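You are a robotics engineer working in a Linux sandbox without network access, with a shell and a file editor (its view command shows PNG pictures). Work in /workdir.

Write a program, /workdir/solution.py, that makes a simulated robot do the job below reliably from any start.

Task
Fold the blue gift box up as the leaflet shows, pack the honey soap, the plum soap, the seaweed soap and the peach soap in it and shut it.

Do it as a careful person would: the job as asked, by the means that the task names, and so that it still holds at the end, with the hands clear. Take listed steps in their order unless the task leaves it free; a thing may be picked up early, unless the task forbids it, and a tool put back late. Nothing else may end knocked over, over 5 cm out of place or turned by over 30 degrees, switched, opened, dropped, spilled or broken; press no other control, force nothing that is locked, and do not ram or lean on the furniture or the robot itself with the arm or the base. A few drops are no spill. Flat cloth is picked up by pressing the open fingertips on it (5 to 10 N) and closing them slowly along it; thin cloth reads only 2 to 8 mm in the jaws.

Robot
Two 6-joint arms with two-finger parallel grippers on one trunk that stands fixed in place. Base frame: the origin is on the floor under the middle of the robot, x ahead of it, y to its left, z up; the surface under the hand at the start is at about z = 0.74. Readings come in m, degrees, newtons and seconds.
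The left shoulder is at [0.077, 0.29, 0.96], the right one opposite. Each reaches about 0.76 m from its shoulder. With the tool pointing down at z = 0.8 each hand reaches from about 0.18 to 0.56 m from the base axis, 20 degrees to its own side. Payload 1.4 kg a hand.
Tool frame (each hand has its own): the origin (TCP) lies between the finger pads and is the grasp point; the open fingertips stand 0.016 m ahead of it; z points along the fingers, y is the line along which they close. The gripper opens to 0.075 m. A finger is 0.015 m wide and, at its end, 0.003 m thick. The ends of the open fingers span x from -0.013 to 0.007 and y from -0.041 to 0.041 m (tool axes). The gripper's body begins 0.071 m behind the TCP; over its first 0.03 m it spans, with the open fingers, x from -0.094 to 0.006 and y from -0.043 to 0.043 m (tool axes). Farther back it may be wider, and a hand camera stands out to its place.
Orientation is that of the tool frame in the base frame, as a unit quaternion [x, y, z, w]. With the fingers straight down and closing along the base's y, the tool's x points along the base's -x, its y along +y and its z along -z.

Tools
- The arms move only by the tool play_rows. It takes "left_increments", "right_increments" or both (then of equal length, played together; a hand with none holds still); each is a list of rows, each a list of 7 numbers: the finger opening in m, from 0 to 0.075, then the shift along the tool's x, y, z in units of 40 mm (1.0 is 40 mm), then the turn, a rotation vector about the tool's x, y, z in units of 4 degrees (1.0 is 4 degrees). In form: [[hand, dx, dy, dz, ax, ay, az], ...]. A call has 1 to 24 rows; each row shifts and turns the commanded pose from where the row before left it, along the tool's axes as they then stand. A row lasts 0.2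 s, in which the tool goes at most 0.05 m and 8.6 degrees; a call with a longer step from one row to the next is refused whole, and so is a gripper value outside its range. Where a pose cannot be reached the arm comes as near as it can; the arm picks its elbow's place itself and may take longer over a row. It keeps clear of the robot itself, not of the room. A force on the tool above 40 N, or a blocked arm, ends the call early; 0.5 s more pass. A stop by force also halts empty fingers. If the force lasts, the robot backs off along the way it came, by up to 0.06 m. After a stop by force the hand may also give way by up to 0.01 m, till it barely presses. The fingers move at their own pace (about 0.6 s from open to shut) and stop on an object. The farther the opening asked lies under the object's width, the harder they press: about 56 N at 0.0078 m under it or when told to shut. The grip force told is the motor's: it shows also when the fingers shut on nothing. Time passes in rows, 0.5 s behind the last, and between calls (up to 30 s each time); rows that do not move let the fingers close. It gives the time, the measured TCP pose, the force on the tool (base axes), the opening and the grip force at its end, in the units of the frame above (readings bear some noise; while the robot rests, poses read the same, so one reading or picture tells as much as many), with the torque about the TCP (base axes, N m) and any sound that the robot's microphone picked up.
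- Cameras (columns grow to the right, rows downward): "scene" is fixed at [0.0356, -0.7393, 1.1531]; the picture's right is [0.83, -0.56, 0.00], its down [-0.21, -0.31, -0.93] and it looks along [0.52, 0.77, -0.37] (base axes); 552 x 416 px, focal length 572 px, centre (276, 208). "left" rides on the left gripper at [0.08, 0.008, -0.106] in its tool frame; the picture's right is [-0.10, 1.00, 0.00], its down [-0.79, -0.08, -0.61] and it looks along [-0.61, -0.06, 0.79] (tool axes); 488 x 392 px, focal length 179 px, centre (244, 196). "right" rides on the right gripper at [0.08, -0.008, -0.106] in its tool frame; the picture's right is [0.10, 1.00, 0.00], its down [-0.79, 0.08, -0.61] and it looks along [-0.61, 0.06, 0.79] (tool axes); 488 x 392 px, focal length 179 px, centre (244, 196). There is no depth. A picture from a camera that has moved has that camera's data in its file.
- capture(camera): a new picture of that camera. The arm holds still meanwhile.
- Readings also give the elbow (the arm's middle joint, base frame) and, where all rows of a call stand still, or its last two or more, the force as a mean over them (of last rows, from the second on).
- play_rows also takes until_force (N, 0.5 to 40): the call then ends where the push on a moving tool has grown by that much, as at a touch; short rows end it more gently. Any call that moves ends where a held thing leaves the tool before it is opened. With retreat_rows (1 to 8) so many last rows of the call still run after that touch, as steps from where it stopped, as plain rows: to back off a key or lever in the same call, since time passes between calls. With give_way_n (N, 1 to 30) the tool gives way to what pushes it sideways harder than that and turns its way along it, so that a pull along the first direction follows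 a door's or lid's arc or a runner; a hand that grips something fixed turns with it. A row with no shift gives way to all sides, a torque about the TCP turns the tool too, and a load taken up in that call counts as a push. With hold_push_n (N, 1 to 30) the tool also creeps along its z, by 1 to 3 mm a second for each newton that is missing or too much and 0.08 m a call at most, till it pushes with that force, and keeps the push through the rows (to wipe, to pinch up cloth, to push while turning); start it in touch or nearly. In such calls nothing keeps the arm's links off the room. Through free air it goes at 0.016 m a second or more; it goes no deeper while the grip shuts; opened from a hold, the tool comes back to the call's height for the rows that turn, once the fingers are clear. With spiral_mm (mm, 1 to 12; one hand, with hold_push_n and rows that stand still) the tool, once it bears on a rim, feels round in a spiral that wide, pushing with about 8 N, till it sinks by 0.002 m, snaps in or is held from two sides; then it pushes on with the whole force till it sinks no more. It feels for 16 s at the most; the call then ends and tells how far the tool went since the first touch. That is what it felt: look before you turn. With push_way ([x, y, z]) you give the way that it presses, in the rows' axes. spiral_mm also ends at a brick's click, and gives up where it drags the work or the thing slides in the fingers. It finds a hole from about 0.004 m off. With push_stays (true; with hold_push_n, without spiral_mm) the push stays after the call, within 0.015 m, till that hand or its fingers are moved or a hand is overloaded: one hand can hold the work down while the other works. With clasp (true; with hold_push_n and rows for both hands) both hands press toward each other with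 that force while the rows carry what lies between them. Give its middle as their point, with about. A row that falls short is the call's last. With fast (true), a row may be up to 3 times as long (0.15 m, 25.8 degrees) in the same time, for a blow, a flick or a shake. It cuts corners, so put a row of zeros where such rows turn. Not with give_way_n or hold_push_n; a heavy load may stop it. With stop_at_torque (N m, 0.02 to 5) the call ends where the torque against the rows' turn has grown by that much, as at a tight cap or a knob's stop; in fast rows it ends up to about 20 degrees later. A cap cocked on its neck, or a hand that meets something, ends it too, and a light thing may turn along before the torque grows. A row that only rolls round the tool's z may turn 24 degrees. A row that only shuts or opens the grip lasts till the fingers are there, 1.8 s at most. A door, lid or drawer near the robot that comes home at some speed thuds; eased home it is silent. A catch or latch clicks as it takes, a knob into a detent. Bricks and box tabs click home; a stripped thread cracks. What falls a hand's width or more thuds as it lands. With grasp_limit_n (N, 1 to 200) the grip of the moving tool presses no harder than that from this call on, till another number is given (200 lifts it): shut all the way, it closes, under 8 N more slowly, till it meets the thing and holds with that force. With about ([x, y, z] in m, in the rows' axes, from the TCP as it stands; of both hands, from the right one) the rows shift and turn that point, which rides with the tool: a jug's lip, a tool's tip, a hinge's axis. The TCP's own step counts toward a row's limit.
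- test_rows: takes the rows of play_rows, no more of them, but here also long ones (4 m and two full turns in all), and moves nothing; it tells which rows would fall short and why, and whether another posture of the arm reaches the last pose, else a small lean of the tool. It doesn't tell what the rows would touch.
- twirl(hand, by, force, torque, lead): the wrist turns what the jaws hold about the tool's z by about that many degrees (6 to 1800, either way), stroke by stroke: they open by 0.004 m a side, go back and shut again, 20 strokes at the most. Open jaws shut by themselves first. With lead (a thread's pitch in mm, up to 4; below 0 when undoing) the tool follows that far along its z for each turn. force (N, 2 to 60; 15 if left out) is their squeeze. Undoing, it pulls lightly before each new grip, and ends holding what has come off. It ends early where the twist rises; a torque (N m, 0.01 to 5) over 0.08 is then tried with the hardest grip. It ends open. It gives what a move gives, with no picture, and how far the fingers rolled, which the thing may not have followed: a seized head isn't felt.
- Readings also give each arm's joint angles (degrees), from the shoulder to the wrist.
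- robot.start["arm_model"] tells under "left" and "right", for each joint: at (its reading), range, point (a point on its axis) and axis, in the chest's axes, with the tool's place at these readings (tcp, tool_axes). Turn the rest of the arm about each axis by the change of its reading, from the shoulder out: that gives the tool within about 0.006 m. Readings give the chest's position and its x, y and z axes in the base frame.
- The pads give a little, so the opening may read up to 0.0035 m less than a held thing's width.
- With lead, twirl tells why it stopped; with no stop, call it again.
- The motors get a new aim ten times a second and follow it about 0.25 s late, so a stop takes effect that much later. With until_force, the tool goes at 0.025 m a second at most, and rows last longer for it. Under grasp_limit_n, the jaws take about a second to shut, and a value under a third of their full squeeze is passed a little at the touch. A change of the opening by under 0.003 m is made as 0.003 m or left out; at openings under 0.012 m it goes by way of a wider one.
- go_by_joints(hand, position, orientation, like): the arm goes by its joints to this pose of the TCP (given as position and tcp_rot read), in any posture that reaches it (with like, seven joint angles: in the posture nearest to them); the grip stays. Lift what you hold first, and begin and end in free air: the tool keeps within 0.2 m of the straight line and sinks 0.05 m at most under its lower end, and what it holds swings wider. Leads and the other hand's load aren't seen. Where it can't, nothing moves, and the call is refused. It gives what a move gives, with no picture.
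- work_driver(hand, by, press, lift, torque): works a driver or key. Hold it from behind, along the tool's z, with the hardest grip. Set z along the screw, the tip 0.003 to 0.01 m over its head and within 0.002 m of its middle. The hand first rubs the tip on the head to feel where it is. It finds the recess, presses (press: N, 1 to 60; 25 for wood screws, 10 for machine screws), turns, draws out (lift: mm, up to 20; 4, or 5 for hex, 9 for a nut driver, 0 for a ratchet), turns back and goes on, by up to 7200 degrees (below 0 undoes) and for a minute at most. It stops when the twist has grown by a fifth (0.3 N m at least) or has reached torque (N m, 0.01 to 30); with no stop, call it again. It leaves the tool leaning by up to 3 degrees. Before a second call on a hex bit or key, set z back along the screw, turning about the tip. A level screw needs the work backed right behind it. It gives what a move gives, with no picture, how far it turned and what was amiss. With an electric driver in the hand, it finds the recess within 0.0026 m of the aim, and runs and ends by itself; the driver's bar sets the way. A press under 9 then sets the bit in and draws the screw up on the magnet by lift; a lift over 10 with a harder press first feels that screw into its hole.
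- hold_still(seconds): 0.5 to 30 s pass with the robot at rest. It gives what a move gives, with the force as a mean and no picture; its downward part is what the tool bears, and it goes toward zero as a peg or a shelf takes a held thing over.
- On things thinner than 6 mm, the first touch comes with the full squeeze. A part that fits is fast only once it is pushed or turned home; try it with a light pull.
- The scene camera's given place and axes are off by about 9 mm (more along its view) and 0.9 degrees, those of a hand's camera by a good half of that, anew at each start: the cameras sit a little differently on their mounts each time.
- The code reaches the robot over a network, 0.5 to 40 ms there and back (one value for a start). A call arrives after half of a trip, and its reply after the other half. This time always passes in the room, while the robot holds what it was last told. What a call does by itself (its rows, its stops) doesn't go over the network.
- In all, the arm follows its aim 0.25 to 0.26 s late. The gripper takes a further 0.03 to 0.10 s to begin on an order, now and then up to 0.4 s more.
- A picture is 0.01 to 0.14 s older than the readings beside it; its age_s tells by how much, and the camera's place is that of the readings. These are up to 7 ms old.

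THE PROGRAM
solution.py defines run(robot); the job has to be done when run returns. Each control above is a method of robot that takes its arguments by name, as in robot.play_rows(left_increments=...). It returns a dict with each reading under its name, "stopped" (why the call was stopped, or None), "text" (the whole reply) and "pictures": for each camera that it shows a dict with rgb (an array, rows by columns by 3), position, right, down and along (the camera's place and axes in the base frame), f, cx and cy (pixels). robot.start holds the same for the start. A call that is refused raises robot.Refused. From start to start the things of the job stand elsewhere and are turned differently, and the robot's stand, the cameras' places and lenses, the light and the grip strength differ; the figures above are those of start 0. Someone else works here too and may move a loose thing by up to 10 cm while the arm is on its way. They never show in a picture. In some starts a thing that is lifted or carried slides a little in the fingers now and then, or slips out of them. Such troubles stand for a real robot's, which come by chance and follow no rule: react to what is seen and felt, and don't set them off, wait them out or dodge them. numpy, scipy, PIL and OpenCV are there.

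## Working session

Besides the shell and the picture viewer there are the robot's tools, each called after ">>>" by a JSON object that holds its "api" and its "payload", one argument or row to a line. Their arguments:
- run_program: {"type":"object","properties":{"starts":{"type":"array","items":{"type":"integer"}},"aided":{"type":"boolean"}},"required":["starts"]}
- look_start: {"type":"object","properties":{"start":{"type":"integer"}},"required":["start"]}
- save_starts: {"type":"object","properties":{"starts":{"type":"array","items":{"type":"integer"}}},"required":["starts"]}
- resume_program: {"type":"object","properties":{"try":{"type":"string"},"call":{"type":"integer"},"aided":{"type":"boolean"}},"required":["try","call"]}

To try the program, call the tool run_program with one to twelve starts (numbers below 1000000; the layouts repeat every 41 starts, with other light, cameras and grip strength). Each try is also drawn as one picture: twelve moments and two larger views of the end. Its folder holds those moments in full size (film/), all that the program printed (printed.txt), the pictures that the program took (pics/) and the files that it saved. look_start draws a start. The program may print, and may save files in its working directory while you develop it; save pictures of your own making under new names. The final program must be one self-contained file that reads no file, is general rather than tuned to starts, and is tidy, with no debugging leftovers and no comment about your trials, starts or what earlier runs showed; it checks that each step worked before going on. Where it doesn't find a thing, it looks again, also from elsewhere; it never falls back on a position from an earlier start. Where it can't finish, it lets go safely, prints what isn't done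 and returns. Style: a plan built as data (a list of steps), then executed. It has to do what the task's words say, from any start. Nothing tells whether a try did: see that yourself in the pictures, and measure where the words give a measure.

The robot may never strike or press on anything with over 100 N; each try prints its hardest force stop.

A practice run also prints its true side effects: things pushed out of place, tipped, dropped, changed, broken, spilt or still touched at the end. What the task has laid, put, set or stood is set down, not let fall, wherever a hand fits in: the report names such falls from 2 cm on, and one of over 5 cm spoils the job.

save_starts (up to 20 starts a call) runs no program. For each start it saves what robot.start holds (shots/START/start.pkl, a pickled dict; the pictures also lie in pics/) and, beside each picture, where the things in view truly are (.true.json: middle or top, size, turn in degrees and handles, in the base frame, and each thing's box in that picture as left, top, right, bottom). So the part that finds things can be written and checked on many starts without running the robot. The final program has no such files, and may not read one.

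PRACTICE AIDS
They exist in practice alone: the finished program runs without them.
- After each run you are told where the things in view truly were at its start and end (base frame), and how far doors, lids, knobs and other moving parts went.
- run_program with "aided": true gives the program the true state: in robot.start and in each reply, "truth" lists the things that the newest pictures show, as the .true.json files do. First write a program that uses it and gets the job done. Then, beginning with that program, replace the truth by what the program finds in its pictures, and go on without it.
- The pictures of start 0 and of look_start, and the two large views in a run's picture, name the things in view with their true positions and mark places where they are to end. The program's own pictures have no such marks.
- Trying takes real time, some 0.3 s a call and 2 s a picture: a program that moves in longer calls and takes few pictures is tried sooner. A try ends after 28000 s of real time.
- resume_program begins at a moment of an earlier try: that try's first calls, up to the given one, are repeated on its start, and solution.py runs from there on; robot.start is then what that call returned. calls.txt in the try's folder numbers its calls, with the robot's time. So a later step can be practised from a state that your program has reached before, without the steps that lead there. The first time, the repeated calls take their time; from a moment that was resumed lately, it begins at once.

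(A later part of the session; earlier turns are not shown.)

View /workdir/v/a.png

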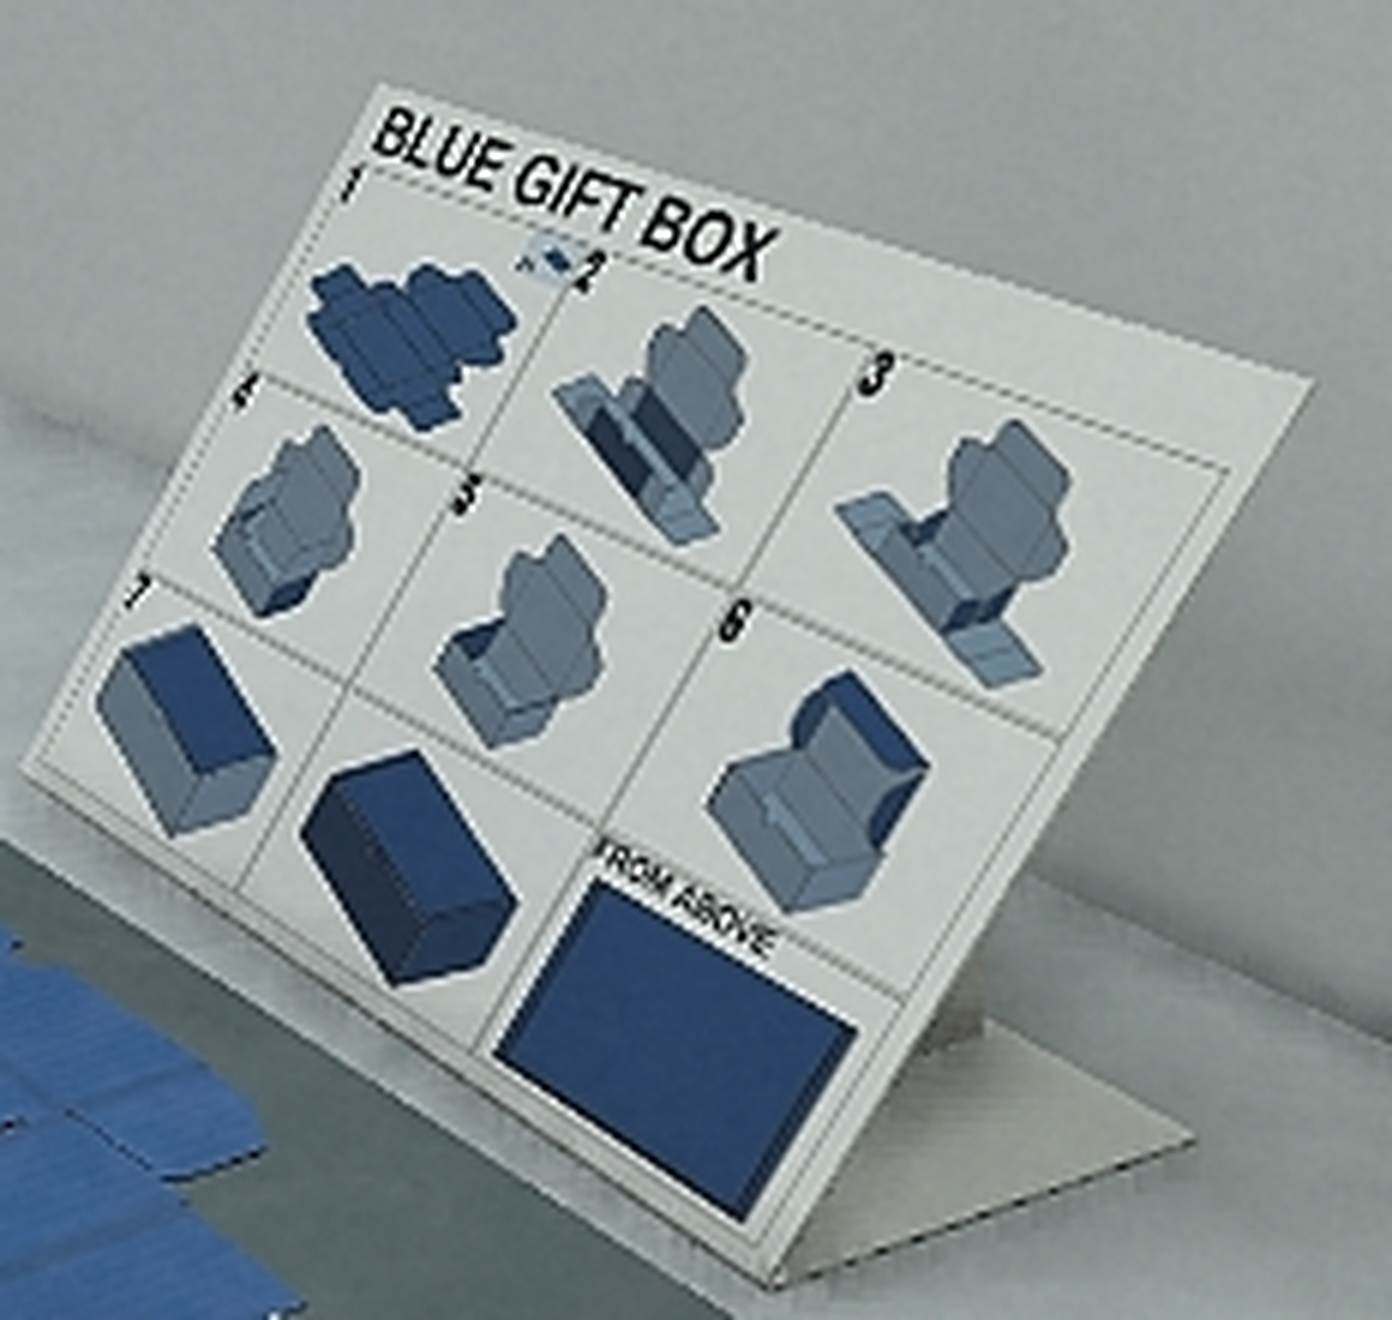

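```bash
cd /workdir; python3 - <<'E'
import json,numpy as np,pickle
names=set()
for i in range(30):
    T={}
    for c in ['scene','left','right']:
        for t in json.load(open(f'shots/{i}/pics/000_{c}.true.json'))['things']: T[t['name']]=t
    names|=set(T)
    d=pickle.load(open(f'shots/{i}/start.pkl','rb'))
    b=T.get('gift box work board')
    P=d['pictures']
    print(i,(b['centre'],b['size'],b['yaw']) if b else None, P['scene']['position'],P['scene']['f'],P['left']['f'],P['right']['f'],d['left_position'],d['right_position'])
print([n for n in names if 'blue gift box' not in n])
E
pip list 2>/dev/null | head -40; free -g; which gcc g++ cc
```

```text
0 None [ 0.0356 -0.7393  1.1531] 571.5 179.2 179.2 [0.3101, 0.124, 0.9614] [0.2967, -0.1514, 1.0222]
1 None [ 0.117  -0.7357  1.1291] 571.5 179.2 179.2 [0.345, 0.1955, 0.9591] [0.2637, -0.0695, 1.0135]
2 ([0.528, 0.09, 0.744], [0.84, 0.45, 0.009], -90.0) [0.0969 0.8739 1.0698] 571.5 179.2 179.2 [0.3284, 0.2184, 0.9607] [0.2934, -0.4151, 0.9602]
3 None [-0.0488  1.6131  1.3195] 571.5 179.2 179.2 [0.3661, 0.2228, 0.9612] [0.3212, -0.0933, 0.961]
4 ([0.478, -0.06, 0.744], [0.84, 0.45, 0.009], -90.0) [0.0031 1.0311 1.3426] 571.5 179.2 179.2 [0.2642, 0.0639, 0.9619] [0.346, -0.1891, 0.9607]
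5 None [ 0.195  -0.7796  1.0854] 571.5 179.2 179.2 [0.2442, 0.4858, 0.9601] [0.3085, -0.1193, 0.984]
6 ([0.478, 0.09, 0.744], [0.84, 0.45, 0.009], -90.0) [ 0.0663 -0.6799  1.2776] 514.9 179.2 179.2 [0.3129, 0.2391, 0.9616] [0.2684, -0.0424, 0.9601]
7 None [ 0.1667 -0.815   1.2498] 530.5 179.2 179.2 [0.3006, 0.1448, 0.9614] [0.304, -0.1353, 0.9614]
8 None [0.1645 0.8916 1.123 ] 571.5 179.2 179.2 [0.3257, 0.2203, 0.9594] [0.3259, -0.078, 0.9594]
9 ([0.528, 0.04, 0.744], [0.84, 0.45, 0.009], -90.0) [ 0.1946 -0.7449  1.1491] 498.7 179.2 179.2 [0.2468, 0.4825, 0.9792] [0.2664, -0.0595, 0.9914]
10 None [ 0.087  -1.1086  1.1629] 571.5 179.2 179.2 [0.3291, 0.2182, 0.9596] [0.2686, -0.045, 0.9603]
11 ([0.528, 0.14, 0.744], [0.84, 0.45, 0.009], -90.0) [-0.1903  1.1568  1.1917] 571.5 179.2 179.2 [0.2895, 0.266, 0.9904] [0.2968, -0.4066, 0.9586]
12 None [ 0.0477 -0.6892  1.1857] 444.0 179.2 179.2 [0.3176, 0.2987, 0.9595] [0.2693, -0.0192, 0.9603]
13 None [0.2638 0.7968 1.2045] 542.5 179.2 179.2 [0.3077, 0.1269, 1.0074] [0.3213, -0.0936, 0.9601]
14 None [0.0568 0.8733 1.1524] 537.5 179.2 179.2 [0.2614, 0.0699, 1.015] [0.3357, -0.2071, 0.961]
15 None [ 0.0265 -0.7596  1.2686] 543.7 179.2 179.2 [0.2671, 0.0517, 0.9915] [0.2768, -0.1874, 1.0158]
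16 ([0.478, 0.04, 0.744], [0.84, 0.45, 0.009], -90.0) [ 0.2755 -0.7563  1.2667] 437.3 179.2 179.2 [0.3211, 0.2229, 0.9893] [0.2701, -0.0418, 0.9913]
17 None [ 0.3156 -0.7574  1.2691] 461.2 179.2 179.2 [0.2966, 0.1563, 1.0075] [0.2989, -0.1487, 0.9976]
18 None [0.1078 0.9334 1.1497] 571.5 179.2 179.2 [0.289, 0.1683, 0.9865] [0.2563, -0.0956, 1.0173]
19 ([0.528, 0.04, 0.744], [0.84, 0.45, 0.009], -90.0) [0.1603 0.9226 1.0549] 571.5 179.2 179.2 [0.2512, 0.4779, 1.013] [0.323, -0.0817, 0.9594]
20 None [0.1864 0.8836 1.1224] 571.5 179.2 179.2 [0.3122, 0.1165, 0.9608] [0.3415, -0.1957, 0.9597]
21 None [-0.0151  0.892   1.2474] 540.4 179.2 179.2 [0.2968, 0.2941, 1.0042] [0.2704, -0.0339, 0.9606]
22 None [0.0495 0.8283 1.2351] 560.0 179.2 179.2 [0.3107, 0.1237, 0.9878] [0.3031, -0.1391, 0.9613]
23 ([0.528, -0.01, 0.744], [0.84, 0.45, 0.009], -90.0) [-0.1475 -1.0274  1.2649] 571.5 179.2 179.2 [0.2599, 0.4721, 0.9594] [0.2632, -0.0789, 1.0178]
24 ([0.478, -0.06, 0.744], [0.84, 0.45, 0.009], -90.0) [ 0.2033 -0.8717  1.1739] 543.6 179.2 179.2 [0.3206, 0.0907, 0.961] [0.3006, -0.1452, 0.961]
25 ([0.528, 0.04, 0.744], [0.84, 0.45, 0.009], -90.0) [0.3969 0.8395 1.1579] 515.2 179.2 179.2 [0.3407, 0.2, 0.9602] [0.2786, -0.4445, 0.9596]
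26 ([0.431, 0.111, 0.744], [0.84, 0.45, 0.009], -90.0) [-0.0684  1.1736  1.1723] 571.5 179.2 179.2 [0.3164, 0.2355, 0.9616] [0.2946, -0.4097, 0.9582]
27 ([0.378, 0.04, 0.744], [0.84, 0.45, 0.009], -90.0) [0.1096 0.8226 1.0746] 570.6 179.2 179.2 [0.308, 0.1295, 0.9617] [0.2595, -0.0829, 1.0184]
28 None [-0.0407 -1.1553  1.2126] 571.5 179.2 179.2 [0.3436, 0.1964, 0.9605] [0.3205, -0.0936, 0.9601]
29 None [ 0.3613 -0.782   1.1711] 428.0 179.2 179.2 [0.288, 0.1702, 1.0261] [0.2678, -0.053, 0.9831]
['honey soap', 'plum soap', 'gift box work board', 'peach soap', 'seaweed soap']
               total        used        free      shared  buff/cache   available
Mem:               3           0           3           0           0           3
Swap:              0           0           0which: no gcc in (/usr/local/sbin:/usr/local/bin:/usr/sbin:/usr/bin:/sbin:/bin)
which: no g++ in (/usr/local/sbin:/usr/local/bin:/usr/sbin:/usr/bin:/sbin:/bin)
which: no cc in (/usr/local/sbin:/usr/local/bin:/usr/sbin:/usr/bin:/sbin:/bin)
```

```bash
cd /workdir; python3 -c "
from PIL import Image, ImageEnhance
import numpy as np
def g(im): return Image.fromarray((255*(np.array(im)/255.)**0.5).astype('uint8'))
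W=Image.new('RGB',(1600,1200))
W.paste(g(Image.open('shots/2/pics/000_scene.png').crop((240,0,540,170)).resize((900,510),Image.LANCZOS)),(0,0))
W.paste(g(Image.open('shots/5/pics/000_scene.png').crop((60,0,293,170)).resize((700,510),Image.LANCZOS)),(900,0))
W.paste(g(Image.open('shots/1/pics/000_left.png').resize((800,642),Image.LANCZOS)),(0,520))
W.paste(g(Image.open('shots/1/pics/000_right.png').resize((800,642),Image.LANCZOS)),(800,520))
W.save('v/a.png')
"
```

```text
(no output)
```

View /workdir/v/a.png

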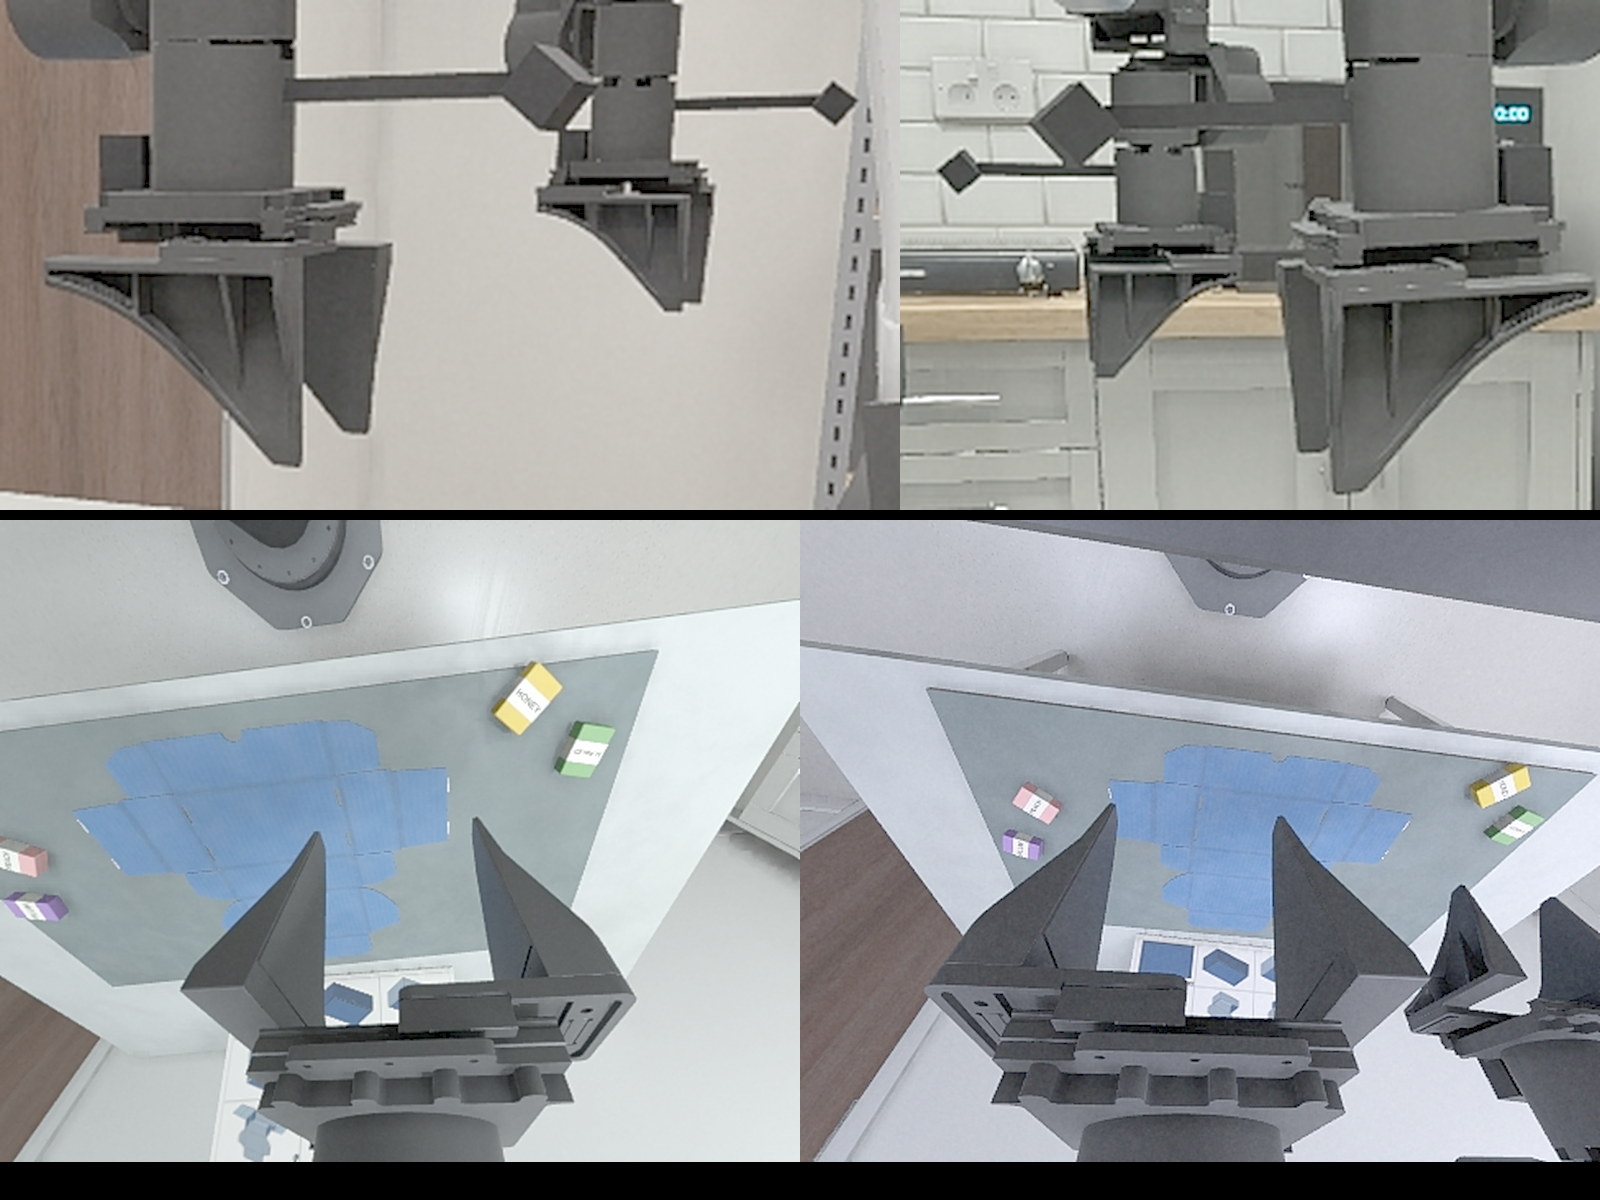

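```bash
cd /workdir; mkdir -p dev; cat > dev/lib0.py <<'E'
import numpy as np, pickle, math
from scipy.spatial.transform import Rotation as Rot
np.set_printoptions(precision=4, suppress=True, linewidth=160)
DOWN = np.array([[-1., 0, 0], [0, 1, 0], [0, 0, -1]])
def rx(d): return Rot.from_euler('x', d, degrees=True).as_matrix()
def ry(d): return Rot.from_euler('y', d, degrees=True).as_matrix()
def rz(d): return Rot.from_euler('z', d, degrees=True).as_matrix()
def V(*a): return np.array(a, float)
class Rig:
    def __init__(s, robot):
        s.r = robot; s.last = robot.start; s.log = []
        s.p = {}; s.R = {}; s.g = {}
        for h in ('left', 'right'):
            s.sync(h); s.g[h] = min(0.075, round(s.last[h + '_grip_width'] + 0.0002, 3))
        s.T = {}
        s.take(robot.start)
    def take(s, rep):
        if 'left_position' in rep: s.last = rep
        for t in rep.get('truth', []) or []: s.T[t['name'].replace('blue gift ', '').replace('box ', '')] = t
        s.log.append(rep)
        return rep
    def sync(s, h):
        s.p[h], s.R[h] = s.pose(h)
    def pose(s, h):
        return np.array(s.last[h + '_position']), Rot.from_quat(s.last[h + '_tcp_rot']).as_matrix()
    def rows(s, p0, R0, p1, R1, g, n):
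        w = Rot.from_matrix(R0.T @ R1).as_rotvec(); out = []; R = R0
        for i in range(n):
            out.append([float(g)] + list(R.T @ (p1 - p0) / n / 0.04) + list(np.degrees(w) / n / 4))
            R = R @ Rot.from_rotvec(w / n).as_matrix()
        return out
    def path(s, left=None, right=None, step=0.03, turn=8, **kw):
        """left/right: lists of (p,R,g) waypoints"""
        W = {h: w for h, w in (('left', left), ('right', right)) if w}
        N = max(len(w) for w in W.values()); rows = {h: [] for h in W}
        for k in range(N):
            seg = {}; n = 1
            for h, w in W.items():
                p, R, g = w[min(k, len(w) - 1)]
                p = s.p[h] if p is None else np.array(p, float); R = s.R[h] if R is None else R; g = s.g[h] if g is None else g
                seg[h] = p, R, g
                n = max(n, math.ceil(np.linalg.norm(p - s.p[h]) / step - 1e-6), math.ceil(np.degrees(Rot.from_matrix(s.R[h].T @ R).magnitude()) / turn - 1e-6))
            for h, (p, R, g) in seg.items():
                rows[h] += s.rows(s.p[h], s.R[h], p, R, g, n); s.p[h], s.R[h], s.g[h] = p, R, g
        n = len(next(iter(rows.values())))
        for i in range(0, n, 24):
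            rep = s.take(s.r.play_rows(**{h + '_increments': r[i:i + 24] for h, r in rows.items()}, **kw))
            if rep['stopped']:
                print('STOPPED', rep['stopped'])
                for h in W: s.sync(h)
                break
        return rep
    def go(s, h, p=None, R=None, g=None, **kw):
        rep = s.path(**{h: [(p, R, g)]}, **kw); s.show(h); return rep
    def show(s, h):
        p, R = s.pose(h)
        print(' t%.1f' % s.last['t'], h, 'cmd', s.p[h], 'err mm', np.round((p - s.p[h]) * 1000, 1), 'rot', np.round(np.degrees(Rot.from_matrix(R @ s.R[h].T).as_rotvec()), 1), 'F', s.last[h + '_ft_force'], 'g', s.last[h + '_grip_width'], 'q', s.last[h + '_joint angles'])
    def cap(s, c):
        return s.take(s.r.capture(camera=c))
    def angles(s):
        print('  ', {k: t['now'] for k, t in s.T.items() if 'now' in t and abs(t['now']) > 0.5}, s.T['box']['centre'], s.T['box']['yaw'], s.T['box']['tilt'])
E
cat > dev/e1.py <<'E'
def run(robot):
    g = Rig(robot)
    print(robot.start.keys(), [m for m in dir(robot) if not m.startswith('_')])
    rep = g.go('left', V(0.42, 0.12, 0.86), DOWN, 0.0)
    print(rep['text']); print(rep.keys(), rep['pictures'].keys())
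    for i in range(3): g.go('left')
    g.go('right', V(0.36, -0.15, 0.9), DOWN, 0.0)
    rep = g.cap('scene'); print(rep.keys(), rep['text'])
    g.cap('left'); g.cap('right')
    g.go('left', V(0.42, 0.10, 0.785))
    rep = g.go('left', V(0.42, 0.10, 0.75), until_force=4, step=0.005)
    print(rep['text'])
    g.go('left')
    g.cap('scene'); g.cap('left'); g.cap('right'); g.angles()
    g.go('left', g.p['left'] - V(0, 0, 0.005))
    g.go('left', g.p['left'] - V(0, 0, 0.005))
    g.go('left', g.p['left'] - V(0.06, 0, 0.0), step=0.01)
    g.cap('scene'); g.cap('left'); g.cap('right'); g.angles()
    g.go('left', g.p['left'] + V(0, 0, 0.05))
    g.cap('scene'); g.cap('left'); g.cap('right'); g.angles()
E
cat dev/lib0.py dev/e1.py > solution.py
```

```text
(no output)
```

>>> {"api": "run_program", "payload": {
  "starts": [1],
  "aided": true
}}

```text
start 1: the program ran to its end; ended at 13 s after 24 calls; force stops 0; side effects: none; picture: runs/003_start1/film.png
truly, at the start (base frame, m): blue gift box middle [0.444, 0.04, 0.75], turned -90.0 degrees; honey soap middle [0.33, 0.335, 0.758], turned -41.0 degrees; blue gift box inside top [0.448, 0.04, 0.751], turned -90.0 degrees; plum soap middle [0.526, -0.326, 0.758], turned 73.0 degrees; seaweed soap middle [0.388, 0.405, 0.758], turned 166.0 degrees; peach soap middle [0.44, -0.282, 0.758], turned 54.0 degrees; blue gift box left front ear middle [0.36, 0.158, 0.75], turned to -0.0 degrees (shut 90.0, open 0.0); blue gift box left wall top middle [0.444, 0.198, 0.75], turned to -0.0 degrees (shut 90.0, open 0.0); blue gift box left inner wall middle [0.444, 0.23, 0.75], turned to -0.0 degrees (shut 90.0, open 0.0); blue gift box left outer wall middle [0.444, 0.166, 0.75], turned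 to 0.0 degrees (shut 90.0, open 0.0); blue gift box front wall middle [0.358, 0.04, 0.75], turned to 0.0 degrees (shut 90.0, open 0.0); blue gift box right front ear middle [0.36, -0.078, 0.75], turned to -0.0 degrees (shut 90.0, open 0.0); blue gift box left back ear middle [0.528, 0.158, 0.75], turned to 0.0 degrees (shut 90.0, open 0.0); blue gift box right outer wall middle [0.444, -0.086, 0.75], turned to 0.0 degrees (shut 90.0, open 0.0); blue gift box back wall middle [0.53, 0.04, 0.75], turned to -0.0 degrees (shut 90.0, open 0.0); blue gift box right wall top middle [0.444, -0.118, 0.75], turned to -0.0 degrees (shut 90.0, open 0.0)
truly, at the end (base frame, m): blue gift box middle [0.444, 0.04, 0.75], turned -90.0 degrees; honey soap middle [0.33, 0.335, 0.758], turned -41.0 degrees; blue gift box inside top [0.448, 0.04, 0.751], turned -90.0 degrees; plum soap middle [0.526, -0.326, 0.758], turned 73.0 degrees; seaweed soap middle [0.388, 0.405, 0.758], turned 166.0 degrees; peach soap middle [0.44, -0.282, 0.758], turned 54.0 degrees; blue gift box left front ear middle [0.36, 0.158, 0.75], turned to -0.0 degrees (shut 90.0, open 0.0); blue gift box front wall middle [0.358, 0.04, 0.75], turned to 0.0 degrees (shut 90.0, open 0.0); blue gift box left outer wall middle [0.444, 0.166, 0.75], turned to 0.0 degrees (shut 90.0, open 0.0); blue gift box left wall top middle [0.444, 0.198, 0.75], turned to -0.0 degrees (shut 90.0, open 0.0); blue gift box left inner wall middle [0.444, 0.23, 0.75], turned to -0.0 degrees (shut 90.0, open 0.0); blue gift box right front ear middle [0.36, -0.078, 0.75], turned to -0.0 degrees (shut 90.0, open 0.0); blue gift box right inner wall middle [0.444, -0.15, 0.75], turned to -0.0 degrees (shut 90.0, open 0.0); blue gift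 box right wall top middle [0.444, -0.118, 0.75], turned to -0.0 degrees (shut 90.0, open 0.0); blue gift box right outer wall middle [0.444, -0.086, 0.75], turned to 0.0 degrees (shut 90.0, open 0.0); blue gift box left back ear middle [0.528, 0.158, 0.75], turned to 0.0 degrees (shut 90.0, open 0.0)
truly, parts that move: blue gift box left front ear turns from 90 (shut) to 0 (open) degrees: -0 at the start, -0 to -0 on the way, -0 at the end; blue gift box left wall top turns from 90 (shut) to 0 (open) degrees: -0 at the start, -0 to -0 on the way, -0 at the end; blue gift box left inner wall turns from 90 (shut) to 0 (open) degrees: -0 at the start, -0 to -0 on the way, -0 at the end; blue gift box left outer wall turns from 90 (shut) to 0 (open) degrees: 0 at the start, 0 to 0 on the way, 0 at the end; blue gift box front wall turns from 90 (shut) to 0 (open) degrees: 0 at the start, 0 to 0 on the way, 0 at the end; blue gift box right front ear turns from 90 (shut) to 0 (open) degrees: -0 at the start, -0 to -0 on the way, -0 at the end; blue gift box left back ear turns from 90 (shut) to 0 (open) degrees: 0 at the start, 0 to 0 on the way, 0 at the end; blue gift box right outer wall turns from 90 (shut) to 0 (open) degrees: 0 at the start, 0 to 0 on the way, 0 at the end
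0 q [23.6, 41.0, 0.0, 75.8, 63.0, 89.6, 23.8]
 t5.5 right cmd [ 0.36 -0.15  0.9 ] err mm [ 0.2 -0.9  0.8] rot [-0.1 -0.2 -0.2] F [1.9, 1.3, 1.2] g 0.0 q [23.5, 24.4, 0.0, 92.9, 62.5, 90.1, 23.7]
dict_keys(['stopped', 'text', 'taken', 'truth', 'pictures']) taken
 t6.8 left cmd [0.42  0.1   0.785] err mm [ 1.2 -0.2  3.2] rot [-0.3 -0.3  0.2] F [0.2, 0.3, 1.1] g 0.0 q [26.2, 49.2, 0.0, 78.9, 51.4, 89.8, 26.4]
STOPPED stopped in row 1 (left hand): the force on the tool changed by as much as was asked; the commanded pose now lies on the row's line, as far along as the tool got
 t7.5 left cmd [0.4186 0.1009 0.7871] err mm [0. 0. 0.] rot [0. 0. 0.] F [-5.3, 3.1, 1.0] g 0.0 q [26.2, 49.2, 0.0, 79.3, 51.5, 89.7, 26.3]
t: 7.5
left_position: [0.4186, 0.1009, 0.7871]
left_tcp_rot: [-0.001, 1.0, -0.003, -0.001]
left_ft_force: [-5.3, 3.1, 1.0]
left_ft_torque: [0.01, -0.07, 0.05]
left_grip_width: 0.0
left_gripper_force: 43.1
left_joint angles: [26.2, 49.2, 0.0, 79.3, 51.5, 89.7, 26.3]
left_elbow: [0.257, 0.203, 1.1328]
right_position: [0.36, -0.1508, 0.9007]
right_tcp_rot: [0.002, 1.0, -0.001, 0.002]
right_ft_force: [0.1, -0.1, 0.2]
right_ft_torque: [0.02, -0.01, 0.0]
right_grip_width: 0.0
right_gripper_force: 37.7
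right_joint angles: [23.5, 24.5, 0.0, 92.8, 62.6, 90.2, 23.7]
right_elbow: [0.1789, -0.248, 1.2001]
left joints allow a turn about the tool's z of: [150.0, -90.0]
chest position: [0.0, -0.0, 0.9601]
chest axes: [[1.0, 0.0, 0.0], [0.0, 1.0, 0.0], [0.0, 0.0, 1.0]]
stopped in row 1 (left hand): the force on the tool changed by as much as was asked; the commanded pose now lies on the row's line, as far along as the tool got
 t8.3 left cmd [0.4186 0.1009 0.7871] err mm [0.8 0.2 0.6] rot [ 0.  -0.1  0.1] F [-0.3, 0.0, -1.3] g 0.0 q [26.1, 49.1, 0.0, 79.2, 51.6, 89.7, 26.3]
   {} [0.444, 0.04, 0.75] -90.0 0
 t9.2 left cmd [0.4186 0.1009 0.7821] err mm [1.  0.2 4.1] rot [ 0.  -0.1  0.1] F [-1.9, 1.6, -0.6] g 0.0 q [26.1, 49.4, 0.0, 79.1, 51.4, 89.7, 26.3]
 t9.9 left cmd [0.4186 0.1009 0.7771] err mm [ 2.7 -1.   4.8] rot [ 0.  -0.5  0.1] F [1.0, -0.3, 1.7] g 0.0 q [26.2, 49.9, 0.0, 79.1, 50.5, 89.7, 26.4]
 t11.7 left cmd [0.3586 0.1009 0.7771] err mm [-0.   1.5  0.4] rot [0.2 0.3 0.1] F [3.6, -0.8, -1.6] g 0.0 q [29.8, 40.1, 0.0, 98.7, 41.5, 89.7, 30.0]
   {} [0.444, 0.04, 0.75] -90.0 0
 t12.7 left cmd [0.3586 0.1009 0.8271] err mm [-0.3  2.4 -0. ] rot [0.2 0.3 0.1] F [-0.1, 0.0, -4.1] g 0.0 q [29.7, 34.5, 0.0, 95.3, 50.6, 89.7, 30.0]
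   {} [0.444, 0.04, 0.75] -90.0 0
```

```bash
cd /workdir; ls runs/003_start1 runs/003_start1/*/; head -c 2500 runs/003_start1/printed.txt; cat runs/003_start1/calls.txt | head -8; cat runs/003_start1/pics/*left.json | tail -c 300
```

```text
runs/003_start1:
calls.txt
film
film.png
pics
printed.txt
solution.py

runs/003_start1/film/:
00_0s.png
01_6s.png
02_6s.png
03_6s.png
04_6s.png
05_8s.png
06_8s.png
07_12s.png
08_12s.png
09_13s.png
10_13s.png
11_13s.png

runs/003_start1/pics/:
000_left.json
000_left.png
000_right.json
000_right.png
000_scene.json
000_scene.png
007_scene.json
007_scene.png
008_left.json
008_left.png
009_right.json
009_right.png
013_scene.json
013_scene.png
014_left.json
014_left.png
015_right.json
015_right.png
019_scene.json
019_scene.png
020_left.json
020_left.png
021_right.json
021_right.png
023_scene.json
023_scene.png
024_left.json
024_left.png
025_right.json
025_right.png
dict_keys(['stopped', 'text', 't', 'left_position', 'left_tcp_rot', 'left_ft_force', 'left_ft_torque', 'left_grip_width', 'left_gripper_force', 'left_joint angles', 'left_elbow', 'right_position', 'right_tcp_rot', 'right_ft_force', 'right_ft_torque', 'right_grip_width', 'right_gripper_force', 'right_joint angles', 'right_elbow', 'chest position', 'chest axes', 'truth', 'pictures', 'arm_model']) ['Refused', 'start']
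 t1.6 left cmd [0.42 0.12 0.86] err mm [-1.6  3.1  1.7] rot [-0.5  0.1  0.2] F [-6.8, 4.0, -1.1] g 0.0 q [23.6, 41.0, 0.0, 75.8, 63.0, 89.6, 23.8]
t: 1.6
left_position: [0.4184, 0.1231, 0.8617]
left_tcp_rot: [-0.002, 1.0, -0.004, -0.001]
left_ft_force: [-6.8, 4.0, -1.1]
left_ft_torque: [0.0, 0.02, -0.06]
left_grip_width: 0.0
left_gripper_force: 43.0
left_joint angles: [23.6, 41.0, 0.0, 75.8, 63.0, 89.6, 23.8]
left_elbow: [0.2371, 0.2228, 1.1591]
right_position: [0.2638, -0.0695, 1.0135]
right_tcp_rot: [-0.002, 1.0, -0.002, -0.001]
right_ft_force: [0.5, 0.5, 0.3]
right_ft_torque: [0.01, 0.01, -0.01]
right_grip_width: 0.075
right_gripper_force: 0.1
right_joint angles: [43.0, 15.4, 0.0, 79.4, 85.4, 90.1, 42.8]
right_elbow: [0.126, -0.2379, 1.215]
left joints allow a turn about the tool's z of: [150.0, -90.0]
chest position: [0.0, -0.0, 0.9601]
chest axes: [[1.0, 0.0, 0.0], [0.0, 1.0, 0.0], [0.0, 0.0, 1.0]]
dict_keys(['stopped', 'text', 't', 'left_position', 'left_tcp_rot', 'left_ft_force', 'left_ft_torque', 'left_grip_width', 'left_gripper_force', 'left_joint angles', 'left_elbow', 'right_position', 'right_tcp_rot', 'right_ft_force', 'right_ft_torque', 'right_grip_width', 'right_gripper_force', 'right_joint angles', 'right_elbow', "left joints allow a turn about the tool's z of", 'chest position', 'chest axes', 'truth', 'pictures']) dict_keys([])
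 t2.3 left cmd [0.42 0.12 0.86] err mm [-1.6  3.1  1.8] rot [-0.5  0.1  0.2] F [-2.1, 0.7, 0.4] g 0.0 q [23.6, 41.0, 0.0, 75.8, 63.0, 89.6, 23.8]
 t3.0 left cmd [0.42 0.12 0.86] err mm [-1.6  3.1  1.8] rot [-0.5  0.1  0.2] F [-2.4, 1.6, -1.0] g 0.0 q [23.6, 41.0, 0.0, 75.8, 63.0, 89.6, 23.8]
 t3.8 left cmd [0.42 0.12 0.86] err mm [-1.6  3.1  1.8] rot [-0.5  0.1  0.2] F [-2.2, 0.4, -0.2] g 0.0 q [23.6, 41.0, 0.0, 75.8, 63.0, 89.6, 23.8]
 t5.5 right cmd [ 0.36 -0.15  0.9 ] err mm [ 0.2 -0.9  0.8] rot [-0.1 -0.2 -0.2] F [1.9, 1.3, 1.2] g 0.0 q [23.5, 24.4, 0.0, 92.9, 62.5, 90.1, 23.7]
dict_keys(['stopped', 'text', 'taken', 'truth', 'pictures']) taken
 t6.8 left cmd [0.42  0.1   0.785] err mm [ 1.2 -0.2  3.2] 1 1.6 s play_rows
2 2.3 s play_rows
3 3.0 s play_rows
4 3.8 s play_rows
5 5.5 s play_rows
6 5.6 s capture
7 5.6 s capture
8 5.6 s capture
4, 0.6056], "along": [0.6028, -0.0578, -0.7957], "f": 179.2, "cx": 244.0, "cy": 196.0, "age_s": 0.114}{"position": [0.2792, 0.11, 0.9335], "right": [0.0936, 0.9956, -0.0012], "down": [0.7929, -0.0738, 0.6049], "along": [0.6022, -0.0576, -0.7963], "f": 179.2, "cx": 244.0, "cy": 196.0, "age_s": 0.134}
```

View /workdir/runs/003_start1/film.png

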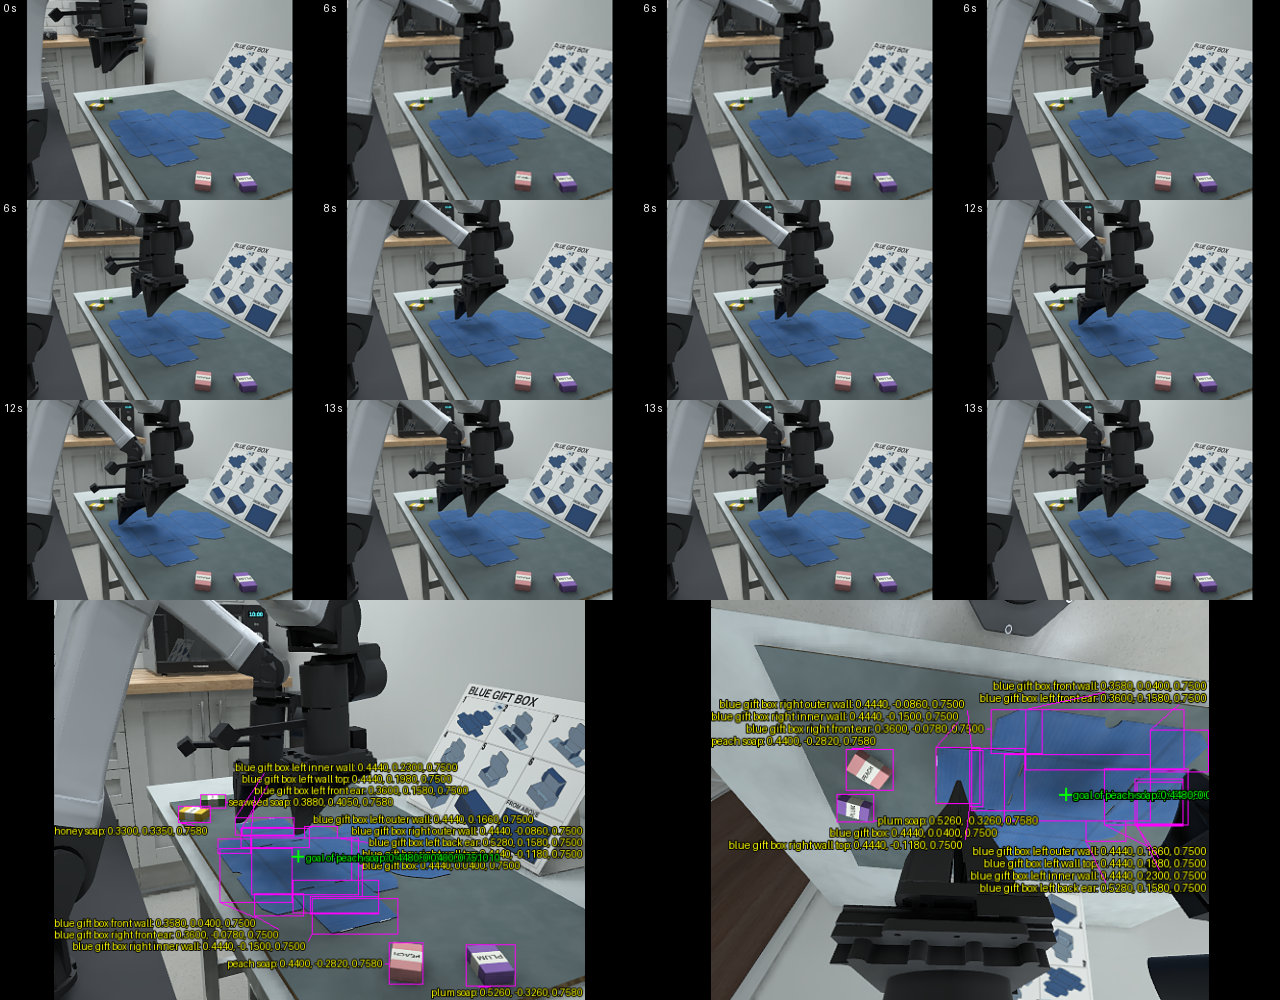

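```bash
cd /workdir; cat >> dev/lib0.py <<'E'
import builtins
_LOG = open('log.txt', 'w')
def print(*a, **k):
    builtins.print(*a, file=_LOG, flush=True)
E
cat > dev/e1.py <<'E'
def run(robot):
    g = Rig(robot)
    g.path(left=[(V(0.42, 0.11, 0.80), DOWN, 0.0)], right=[(V(0.312, -0.03, 0.86), DOWN, 0.0)])
    for z in np.arange(0.780, 0.747, -0.004): g.go('left', V(0.42, 0.11, z))
    g.go('right', V(0.312, -0.03, 0.79))
    for z in np.arange(0.780, 0.755, -0.004): g.go('right', V(0.312, -0.03, z))
    g.cap('scene'); g.cap('left'); g.cap('right'); g.angles()
    for x in np.arange(0.316, 0.332, 0.004): g.go('right', V(x, -0.03, 0.759))
    g.cap('scene'); g.cap('right'); g.angles()
    for x, z in ((0.329, 0.765), (0.330, 0.772), (0.333, 0.78), (0.338, 0.79), (0.348, 0.80)):
        g.go('right', V(x, -0.03, z)); g.cap('right'); g.angles()
    g.cap('scene')
E
cat dev/lib0.py dev/e1.py > solution.py
cat > dev/sheet.py <<'E'
import sys,glob,os
from PIL import Image, ImageDraw
import numpy as np
# usage: sheet.py run|last pattern[,pattern] cols scale [crop] 
r=sys.argv[1]
r=sorted(glob.glob('/workdir/runs/*'))[-1] if r=='last' else sorted(glob.glob(f'/workdir/runs/{r}*'))[0]
fs=[]
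for p in sys.argv[2].split(','):
    sl=None
    if '@' in p: p,sl=p.split('@')
    f=sorted(glob.glob(f'{r}/pics/*{p}*.png'),key=lambda x:int(os.path.basename(x).split('_')[0]))
    if sl: f=eval(f'f[{sl}]'); f=[f] if isinstance(f,str) else f
    fs+=f
cols=int(sys.argv[3]); sc=float(sys.argv[4])
crop=eval(sys.argv[5]) if len(sys.argv)>5 else None
ims=[]
for f in fs:
    m=Image.open(f).convert('RGB')
    if crop: m=m.crop(crop)
    m=Image.fromarray((255*(np.array(m)/255.)**0.75).astype('uint8'))
    m=m.resize((int(m.width*sc),int(m.height*sc)),Image.LANCZOS); ImageDraw.Draw(m).text((3,3),os.path.basename(f)[:-4],fill=(255,0,0)); ims.append(m)
w=max(m.width for m in ims);h=max(m.height for m in ims)
W=Image.new('RGB',(w*cols,h*((len(ims)+cols-1)//cols)))
for i,m in enumerate(ims): W.paste(m,(w*(i%cols),h*(i//cols)))
W.save('/workdir/v/a.png'); print(W.size,len(ims))
E
```

```text
(no output)
```

>>> {"api": "run_program", "payload": {
  "starts": [1],
  "aided": true
}}

```text
start 1: the program ran to its end; ended at 23 s after 39 calls; force stops 0; side effects: gift box is still touched; picture: runs/004_start1/film.png
truly, at the start (base frame, m): blue gift box middle [0.444, 0.04, 0.75], turned -90.0 degrees; honey soap middle [0.33, 0.335, 0.758], turned -41.0 degrees; blue gift box inside top [0.448, 0.04, 0.751], turned -90.0 degrees; plum soap middle [0.526, -0.326, 0.758], turned 73.0 degrees; seaweed soap middle [0.388, 0.405, 0.758], turned 166.0 degrees; peach soap middle [0.44, -0.282, 0.758], turned 54.0 degrees; blue gift box left front ear middle [0.36, 0.158, 0.75], turned to -0.0 degrees (shut 90.0, open 0.0); blue gift box left wall top middle [0.444, 0.198, 0.75], turned to -0.0 degrees (shut 90.0, open 0.0); blue gift box left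 inner wall middle [0.444, 0.23, 0.75], turned to -0.0 degrees (shut 90.0, open 0.0); blue gift box left outer wall middle [0.444, 0.166, 0.75], turned to 0.0 degrees (shut 90.0, open 0.0); blue gift box front wall middle [0.358, 0.04, 0.75], turned to 0.0 degrees (shut 90.0, open 0.0); blue gift box right front ear middle [0.36, -0.078, 0.75], turned to -0.0 degrees (shut 90.0, open 0.0); blue gift box left back ear middle [0.528, 0.158, 0.75], turned to 0.0 degrees (shut 90.0, open 0.0); blue gift box right outer wall middle [0.444, -0.086, 0.75], turned to 0.0 degrees (shut 90.0, open 0.0); blue gift box back wall middle [0.53, 0.04, 0.75], turned to -0.0 degrees (shut 90.0, open 0.0); blue gift box right wall top middle [0.444, -0.118, 0.75], turned to -0.0 degrees (shut 90.0, open 0.0)
truly, at the end (base frame, m): blue gift box middle [0.444, 0.04, 0.75], turned -90.0 degrees; honey soap middle [0.33, 0.335, 0.758], turned -41.0 degrees; blue gift box inside top [0.448, 0.04, 0.751], turned -90.0 degrees; plum soap middle [0.526, -0.326, 0.758], turned 73.0 degrees; seaweed soap middle [0.388, 0.405, 0.758], turned 166.0 degrees; peach soap middle [0.44, -0.282, 0.758], turned 54.0 degrees; blue gift box left outer wall middle [0.444, 0.166, 0.75], turned to 0.0 degrees (shut 90.0, open 0.0); blue gift box right front ear middle [0.36, -0.078, 0.75], turned to -0.0 degrees (shut 90.0, open 0.0); blue gift box left front ear middle [0.36, 0.158, 0.75], turned to 0.0 degrees (shut 90.0, open 0.0); blue gift box front wall middle [0.358, 0.04, 0.75], turned to 0.3 degrees (shut 90.0, open 0.0); blue gift box left wall top middle [0.444, 0.198, 0.75], turned to -0.0 degrees (shut 90.0, open 0.0); blue gift box left back ear middle [0.528, 0.158, 0.75], turned to 0.0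 degrees (shut 90.0, open 0.0); blue gift box left inner wall middle [0.444, 0.23, 0.75], turned to -0.0 degrees (shut 90.0, open 0.0); blue gift box right outer wall middle [0.444, -0.086, 0.75], turned to -0.0 degrees (shut 90.0, open 0.0); gift box work board middle [0.528, 0.04, 0.744], turned -90.0 degrees; blue gift box back wall middle [0.53, 0.04, 0.75], turned to -0.0 degrees (shut 90.0, open 0.0)
truly, parts that move: blue gift box left front ear turns from 90 (shut) to 0 (open) degrees: -0 at the start, -0 to -0 on the way, 0 at the end; blue gift box left wall top turns from 90 (shut) to 0 (open) degrees: -0 at the start, -0 to -0 on the way, -0 at the end; blue gift box left inner wall turns from 90 (shut) to 0 (open) degrees: -0 at the start, -0 to -0 on the way, -0 at the end; blue gift box left outer wall turns from 90 (shut) to 0 (open) degrees: 0 at the start, 0 to 0 on the way, 0 at the end; blue gift box front wall turns from 90 (shut) to 0 (open) degrees: 0 at the start, 0 to 0.3 on the way, 0.3 at the end; blue gift box right front ear turns from 90 (shut) to 0 (open) degrees: -0 at the start, -0 to -0 on the way, -0 at the end; blue gift box left back ear turns from 90 (shut) to 0 (open) degrees: 0 at the start, 0 to 0 on the way, 0 at the end; blue gift box right outer wall turns from 90 (shut) to 0 (open) degrees: 0 at the start, 0 to 0 on the way, -0 at the end
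```

```bash
cd /workdir; d=$(ls -d runs/* | tail -1); ls $d; cut -d'q' -f1 $d/log.txt; python3 dev/sheet.py last scene@1:,right@1:4 3 0.9
```

```text
calls.txt
film
film.png
log.txt
pics
printed.txt
solution.py
 t2.7 left cmd [0.42 0.11 0.78] err mm [0.8 0.1 1.9] rot [-0.2 -0.2  0.2] F [0.5, 0.7, 1.2] g 0.0 
 t3.4 left cmd [0.42  0.11  0.776] err mm [-0.5  0.   1.4] rot [-0.1  0.1  0.2] F [-4.9, 3.4, 1.7] g 0.0 
 t4.2 left cmd [0.42  0.11  0.772] err mm [0.4 0.  1.9] rot [-0.2  0.   0.2] F [-1.6, 0.5, 0.9] g 0.0 
 t4.9 left cmd [0.42  0.11  0.768] err mm [ 0.9 -0.4  3.6] rot [-0.3 -0.3  0.2] F [-0.2, 0.6, 1.1] g 0.0 
 t5.7 left cmd [0.42  0.11  0.764] err mm [0.7 0.2 3.4] rot [-0.2  0.   0.3] F [-0.7, 0.3, 2.9] g 0.0 
 t6.4 left cmd [0.42 0.11 0.76] err mm [ 0.7 -0.2  7.5] rot [-0.2 -0.1  0.3] F [5.4, -3.1, 1.9] g 0.0 
 t7.1 left cmd [0.42  0.11  0.756] err mm [ 0.6 -0.6 10.9] rot [-0.2 -0.1  0.3] F [-2.1, 1.1, 3.3] g 0.0 
 t7.9 left cmd [0.42  0.11  0.752] err mm [ 0.6 -0.7 14.4] rot [-0.2 -0.1  0.3] F [-2.1, 1.7, 5.2] g 0.0 
 t8.6 left cmd [0.42  0.11  0.748] err mm [ 0.6 -0.7 18. ] rot [-0.2 -0.1  0.3] F [-2.2, 1.8, 7.1] g 0.0 
 t9.8 right cmd [ 0.312 -0.03   0.79 ] err mm [-0.3  0.2  3.9] rot [ 0.1 -0.3  0. ] F [0.0, -0.7, 1.5] g 0.0 
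 t10.5 right cmd [ 0.312 -0.03   0.78 ] err mm [-0.7  0.8  4.1] rot [ 0.1 -0.3  0.1] F [0.2, 1.0, 0.2] g 0.0 
 t11.2 right cmd [ 0.312 -0.03   0.776] err mm [-0.8  1.5  3.1] rot [ 0.1 -0.3  0.2] F [-3.1, -4.1, 1.7] g 0.0 
 t12.0 right cmd [ 0.312 -0.03   0.772] err mm [0.  1.1 2.5] rot [ 0.  -0.3  0.1] F [-0.3, -0.9, 1.1] g 0.0 
 t12.7 right cmd [ 0.312 -0.03   0.768] err mm [0.5 1.6 2.3] rot [ 0.  -0.2  0.1] F [0.1, -0.1, 1.1] g 0.0 
 t13.5 right cmd [ 0.312 -0.03   0.764] err mm [0.8 2.1 3. ] rot [ 0.2 -0.5  0.1] F [-0.6, -1.3, 2.5] g 0.0 
 t14.2 right cmd [ 0.312 -0.03   0.76 ] err mm [0.3 2.6 6.9] rot [ 0.2 -0.5  0.1] F [-2.7, -3.3, 4.2] g 0.0 
 t14.9 right cmd [ 0.312 -0.03   0.756] err mm [ 1.1  1.8 10.7] rot [ 0.2 -0.5  0. ] F [-0.7, -0.5, 4.9] g 0.0 
   {} [0.444, 0.04, 0.75] -90.0 0
 t15.8 right cmd [ 0.316 -0.03   0.759] err mm [-2.2  1.3  7.9] rot [ 0.1 -0.1  0.1] F [-3.5, -1.4, 3.9] g 0.0 
 t16.5 right cmd [ 0.32  -0.03   0.759] err mm [-5.7  1.3  7.8] rot [0.  0.8 0.2] F [-3.1, -1.8, 2.8] g 0.0 
 t17.3 right cmd [ 0.324 -0.03   0.759] err mm [-9.2  1.2  7.7] rot [-0.1  1.5  0.3] F [-3.7, -1.5, 3.4] g 0.0 
 t18.0 right cmd [ 0.328 -0.03   0.759] err mm [-11.1   1.3   7.8] rot [0.  2.3 0.5] F [-4.7, -1.3, 2.5] g 0.0 
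 t18.8 right cmd [ 0.332 -0.03   0.759] err mm [-12.    1.    7.8] rot [-0.1  2.3  0.3] F [-6.3, -2.7, 3.8] g 0.0 
   {} [0.444, 0.04, 0.75] -90.0 0
 t19.6 right cmd [ 0.329 -0.03   0.765] err mm [-8.1  1.   2. ] rot [-0.1  2.1  0.3] F [0.5, 1.8, -0.2] g 0.0 
   {} [0.444, 0.04, 0.75] -90.0 0
 t20.4 right cmd [ 0.33  -0.03   0.772] err mm [-8.6  0.  -3. ] rot [-0.2  1.8  0.3] F [-0.5, -0.1, -0.1] g 0.0 
   {} [0.444, 0.04, 0.75] -90.0 0
 t21.1 right cmd [ 0.333 -0.03   0.78 ] err mm [-2.6  2.2 -1.4] rot [0.2 0.5 0. ] F [-0.2, 0.1, -0.5] g 0.0 
   {} [0.444, 0.04, 0.75] -90.0 0
 t21.9 right cmd [ 0.338 -0.03   0.79 ] err mm [-3.4  0.9 -2.9] rot [0.1 0.6 0. ] F [2.3, 1.3, -1.7] g 0.0 
   {} [0.444, 0.04, 0.75] -90.0 0
 t22.7 right cmd [ 0.348 -0.03   0.8  ] err mm [-1.   2.8  1.2] rot [0.3 0.1 0. ] F [-1.3, -0.5, -0.7] g 0.0 
   {} [0.444, 0.04, 0.75] -90.0 0
(1488, 748) 6
```

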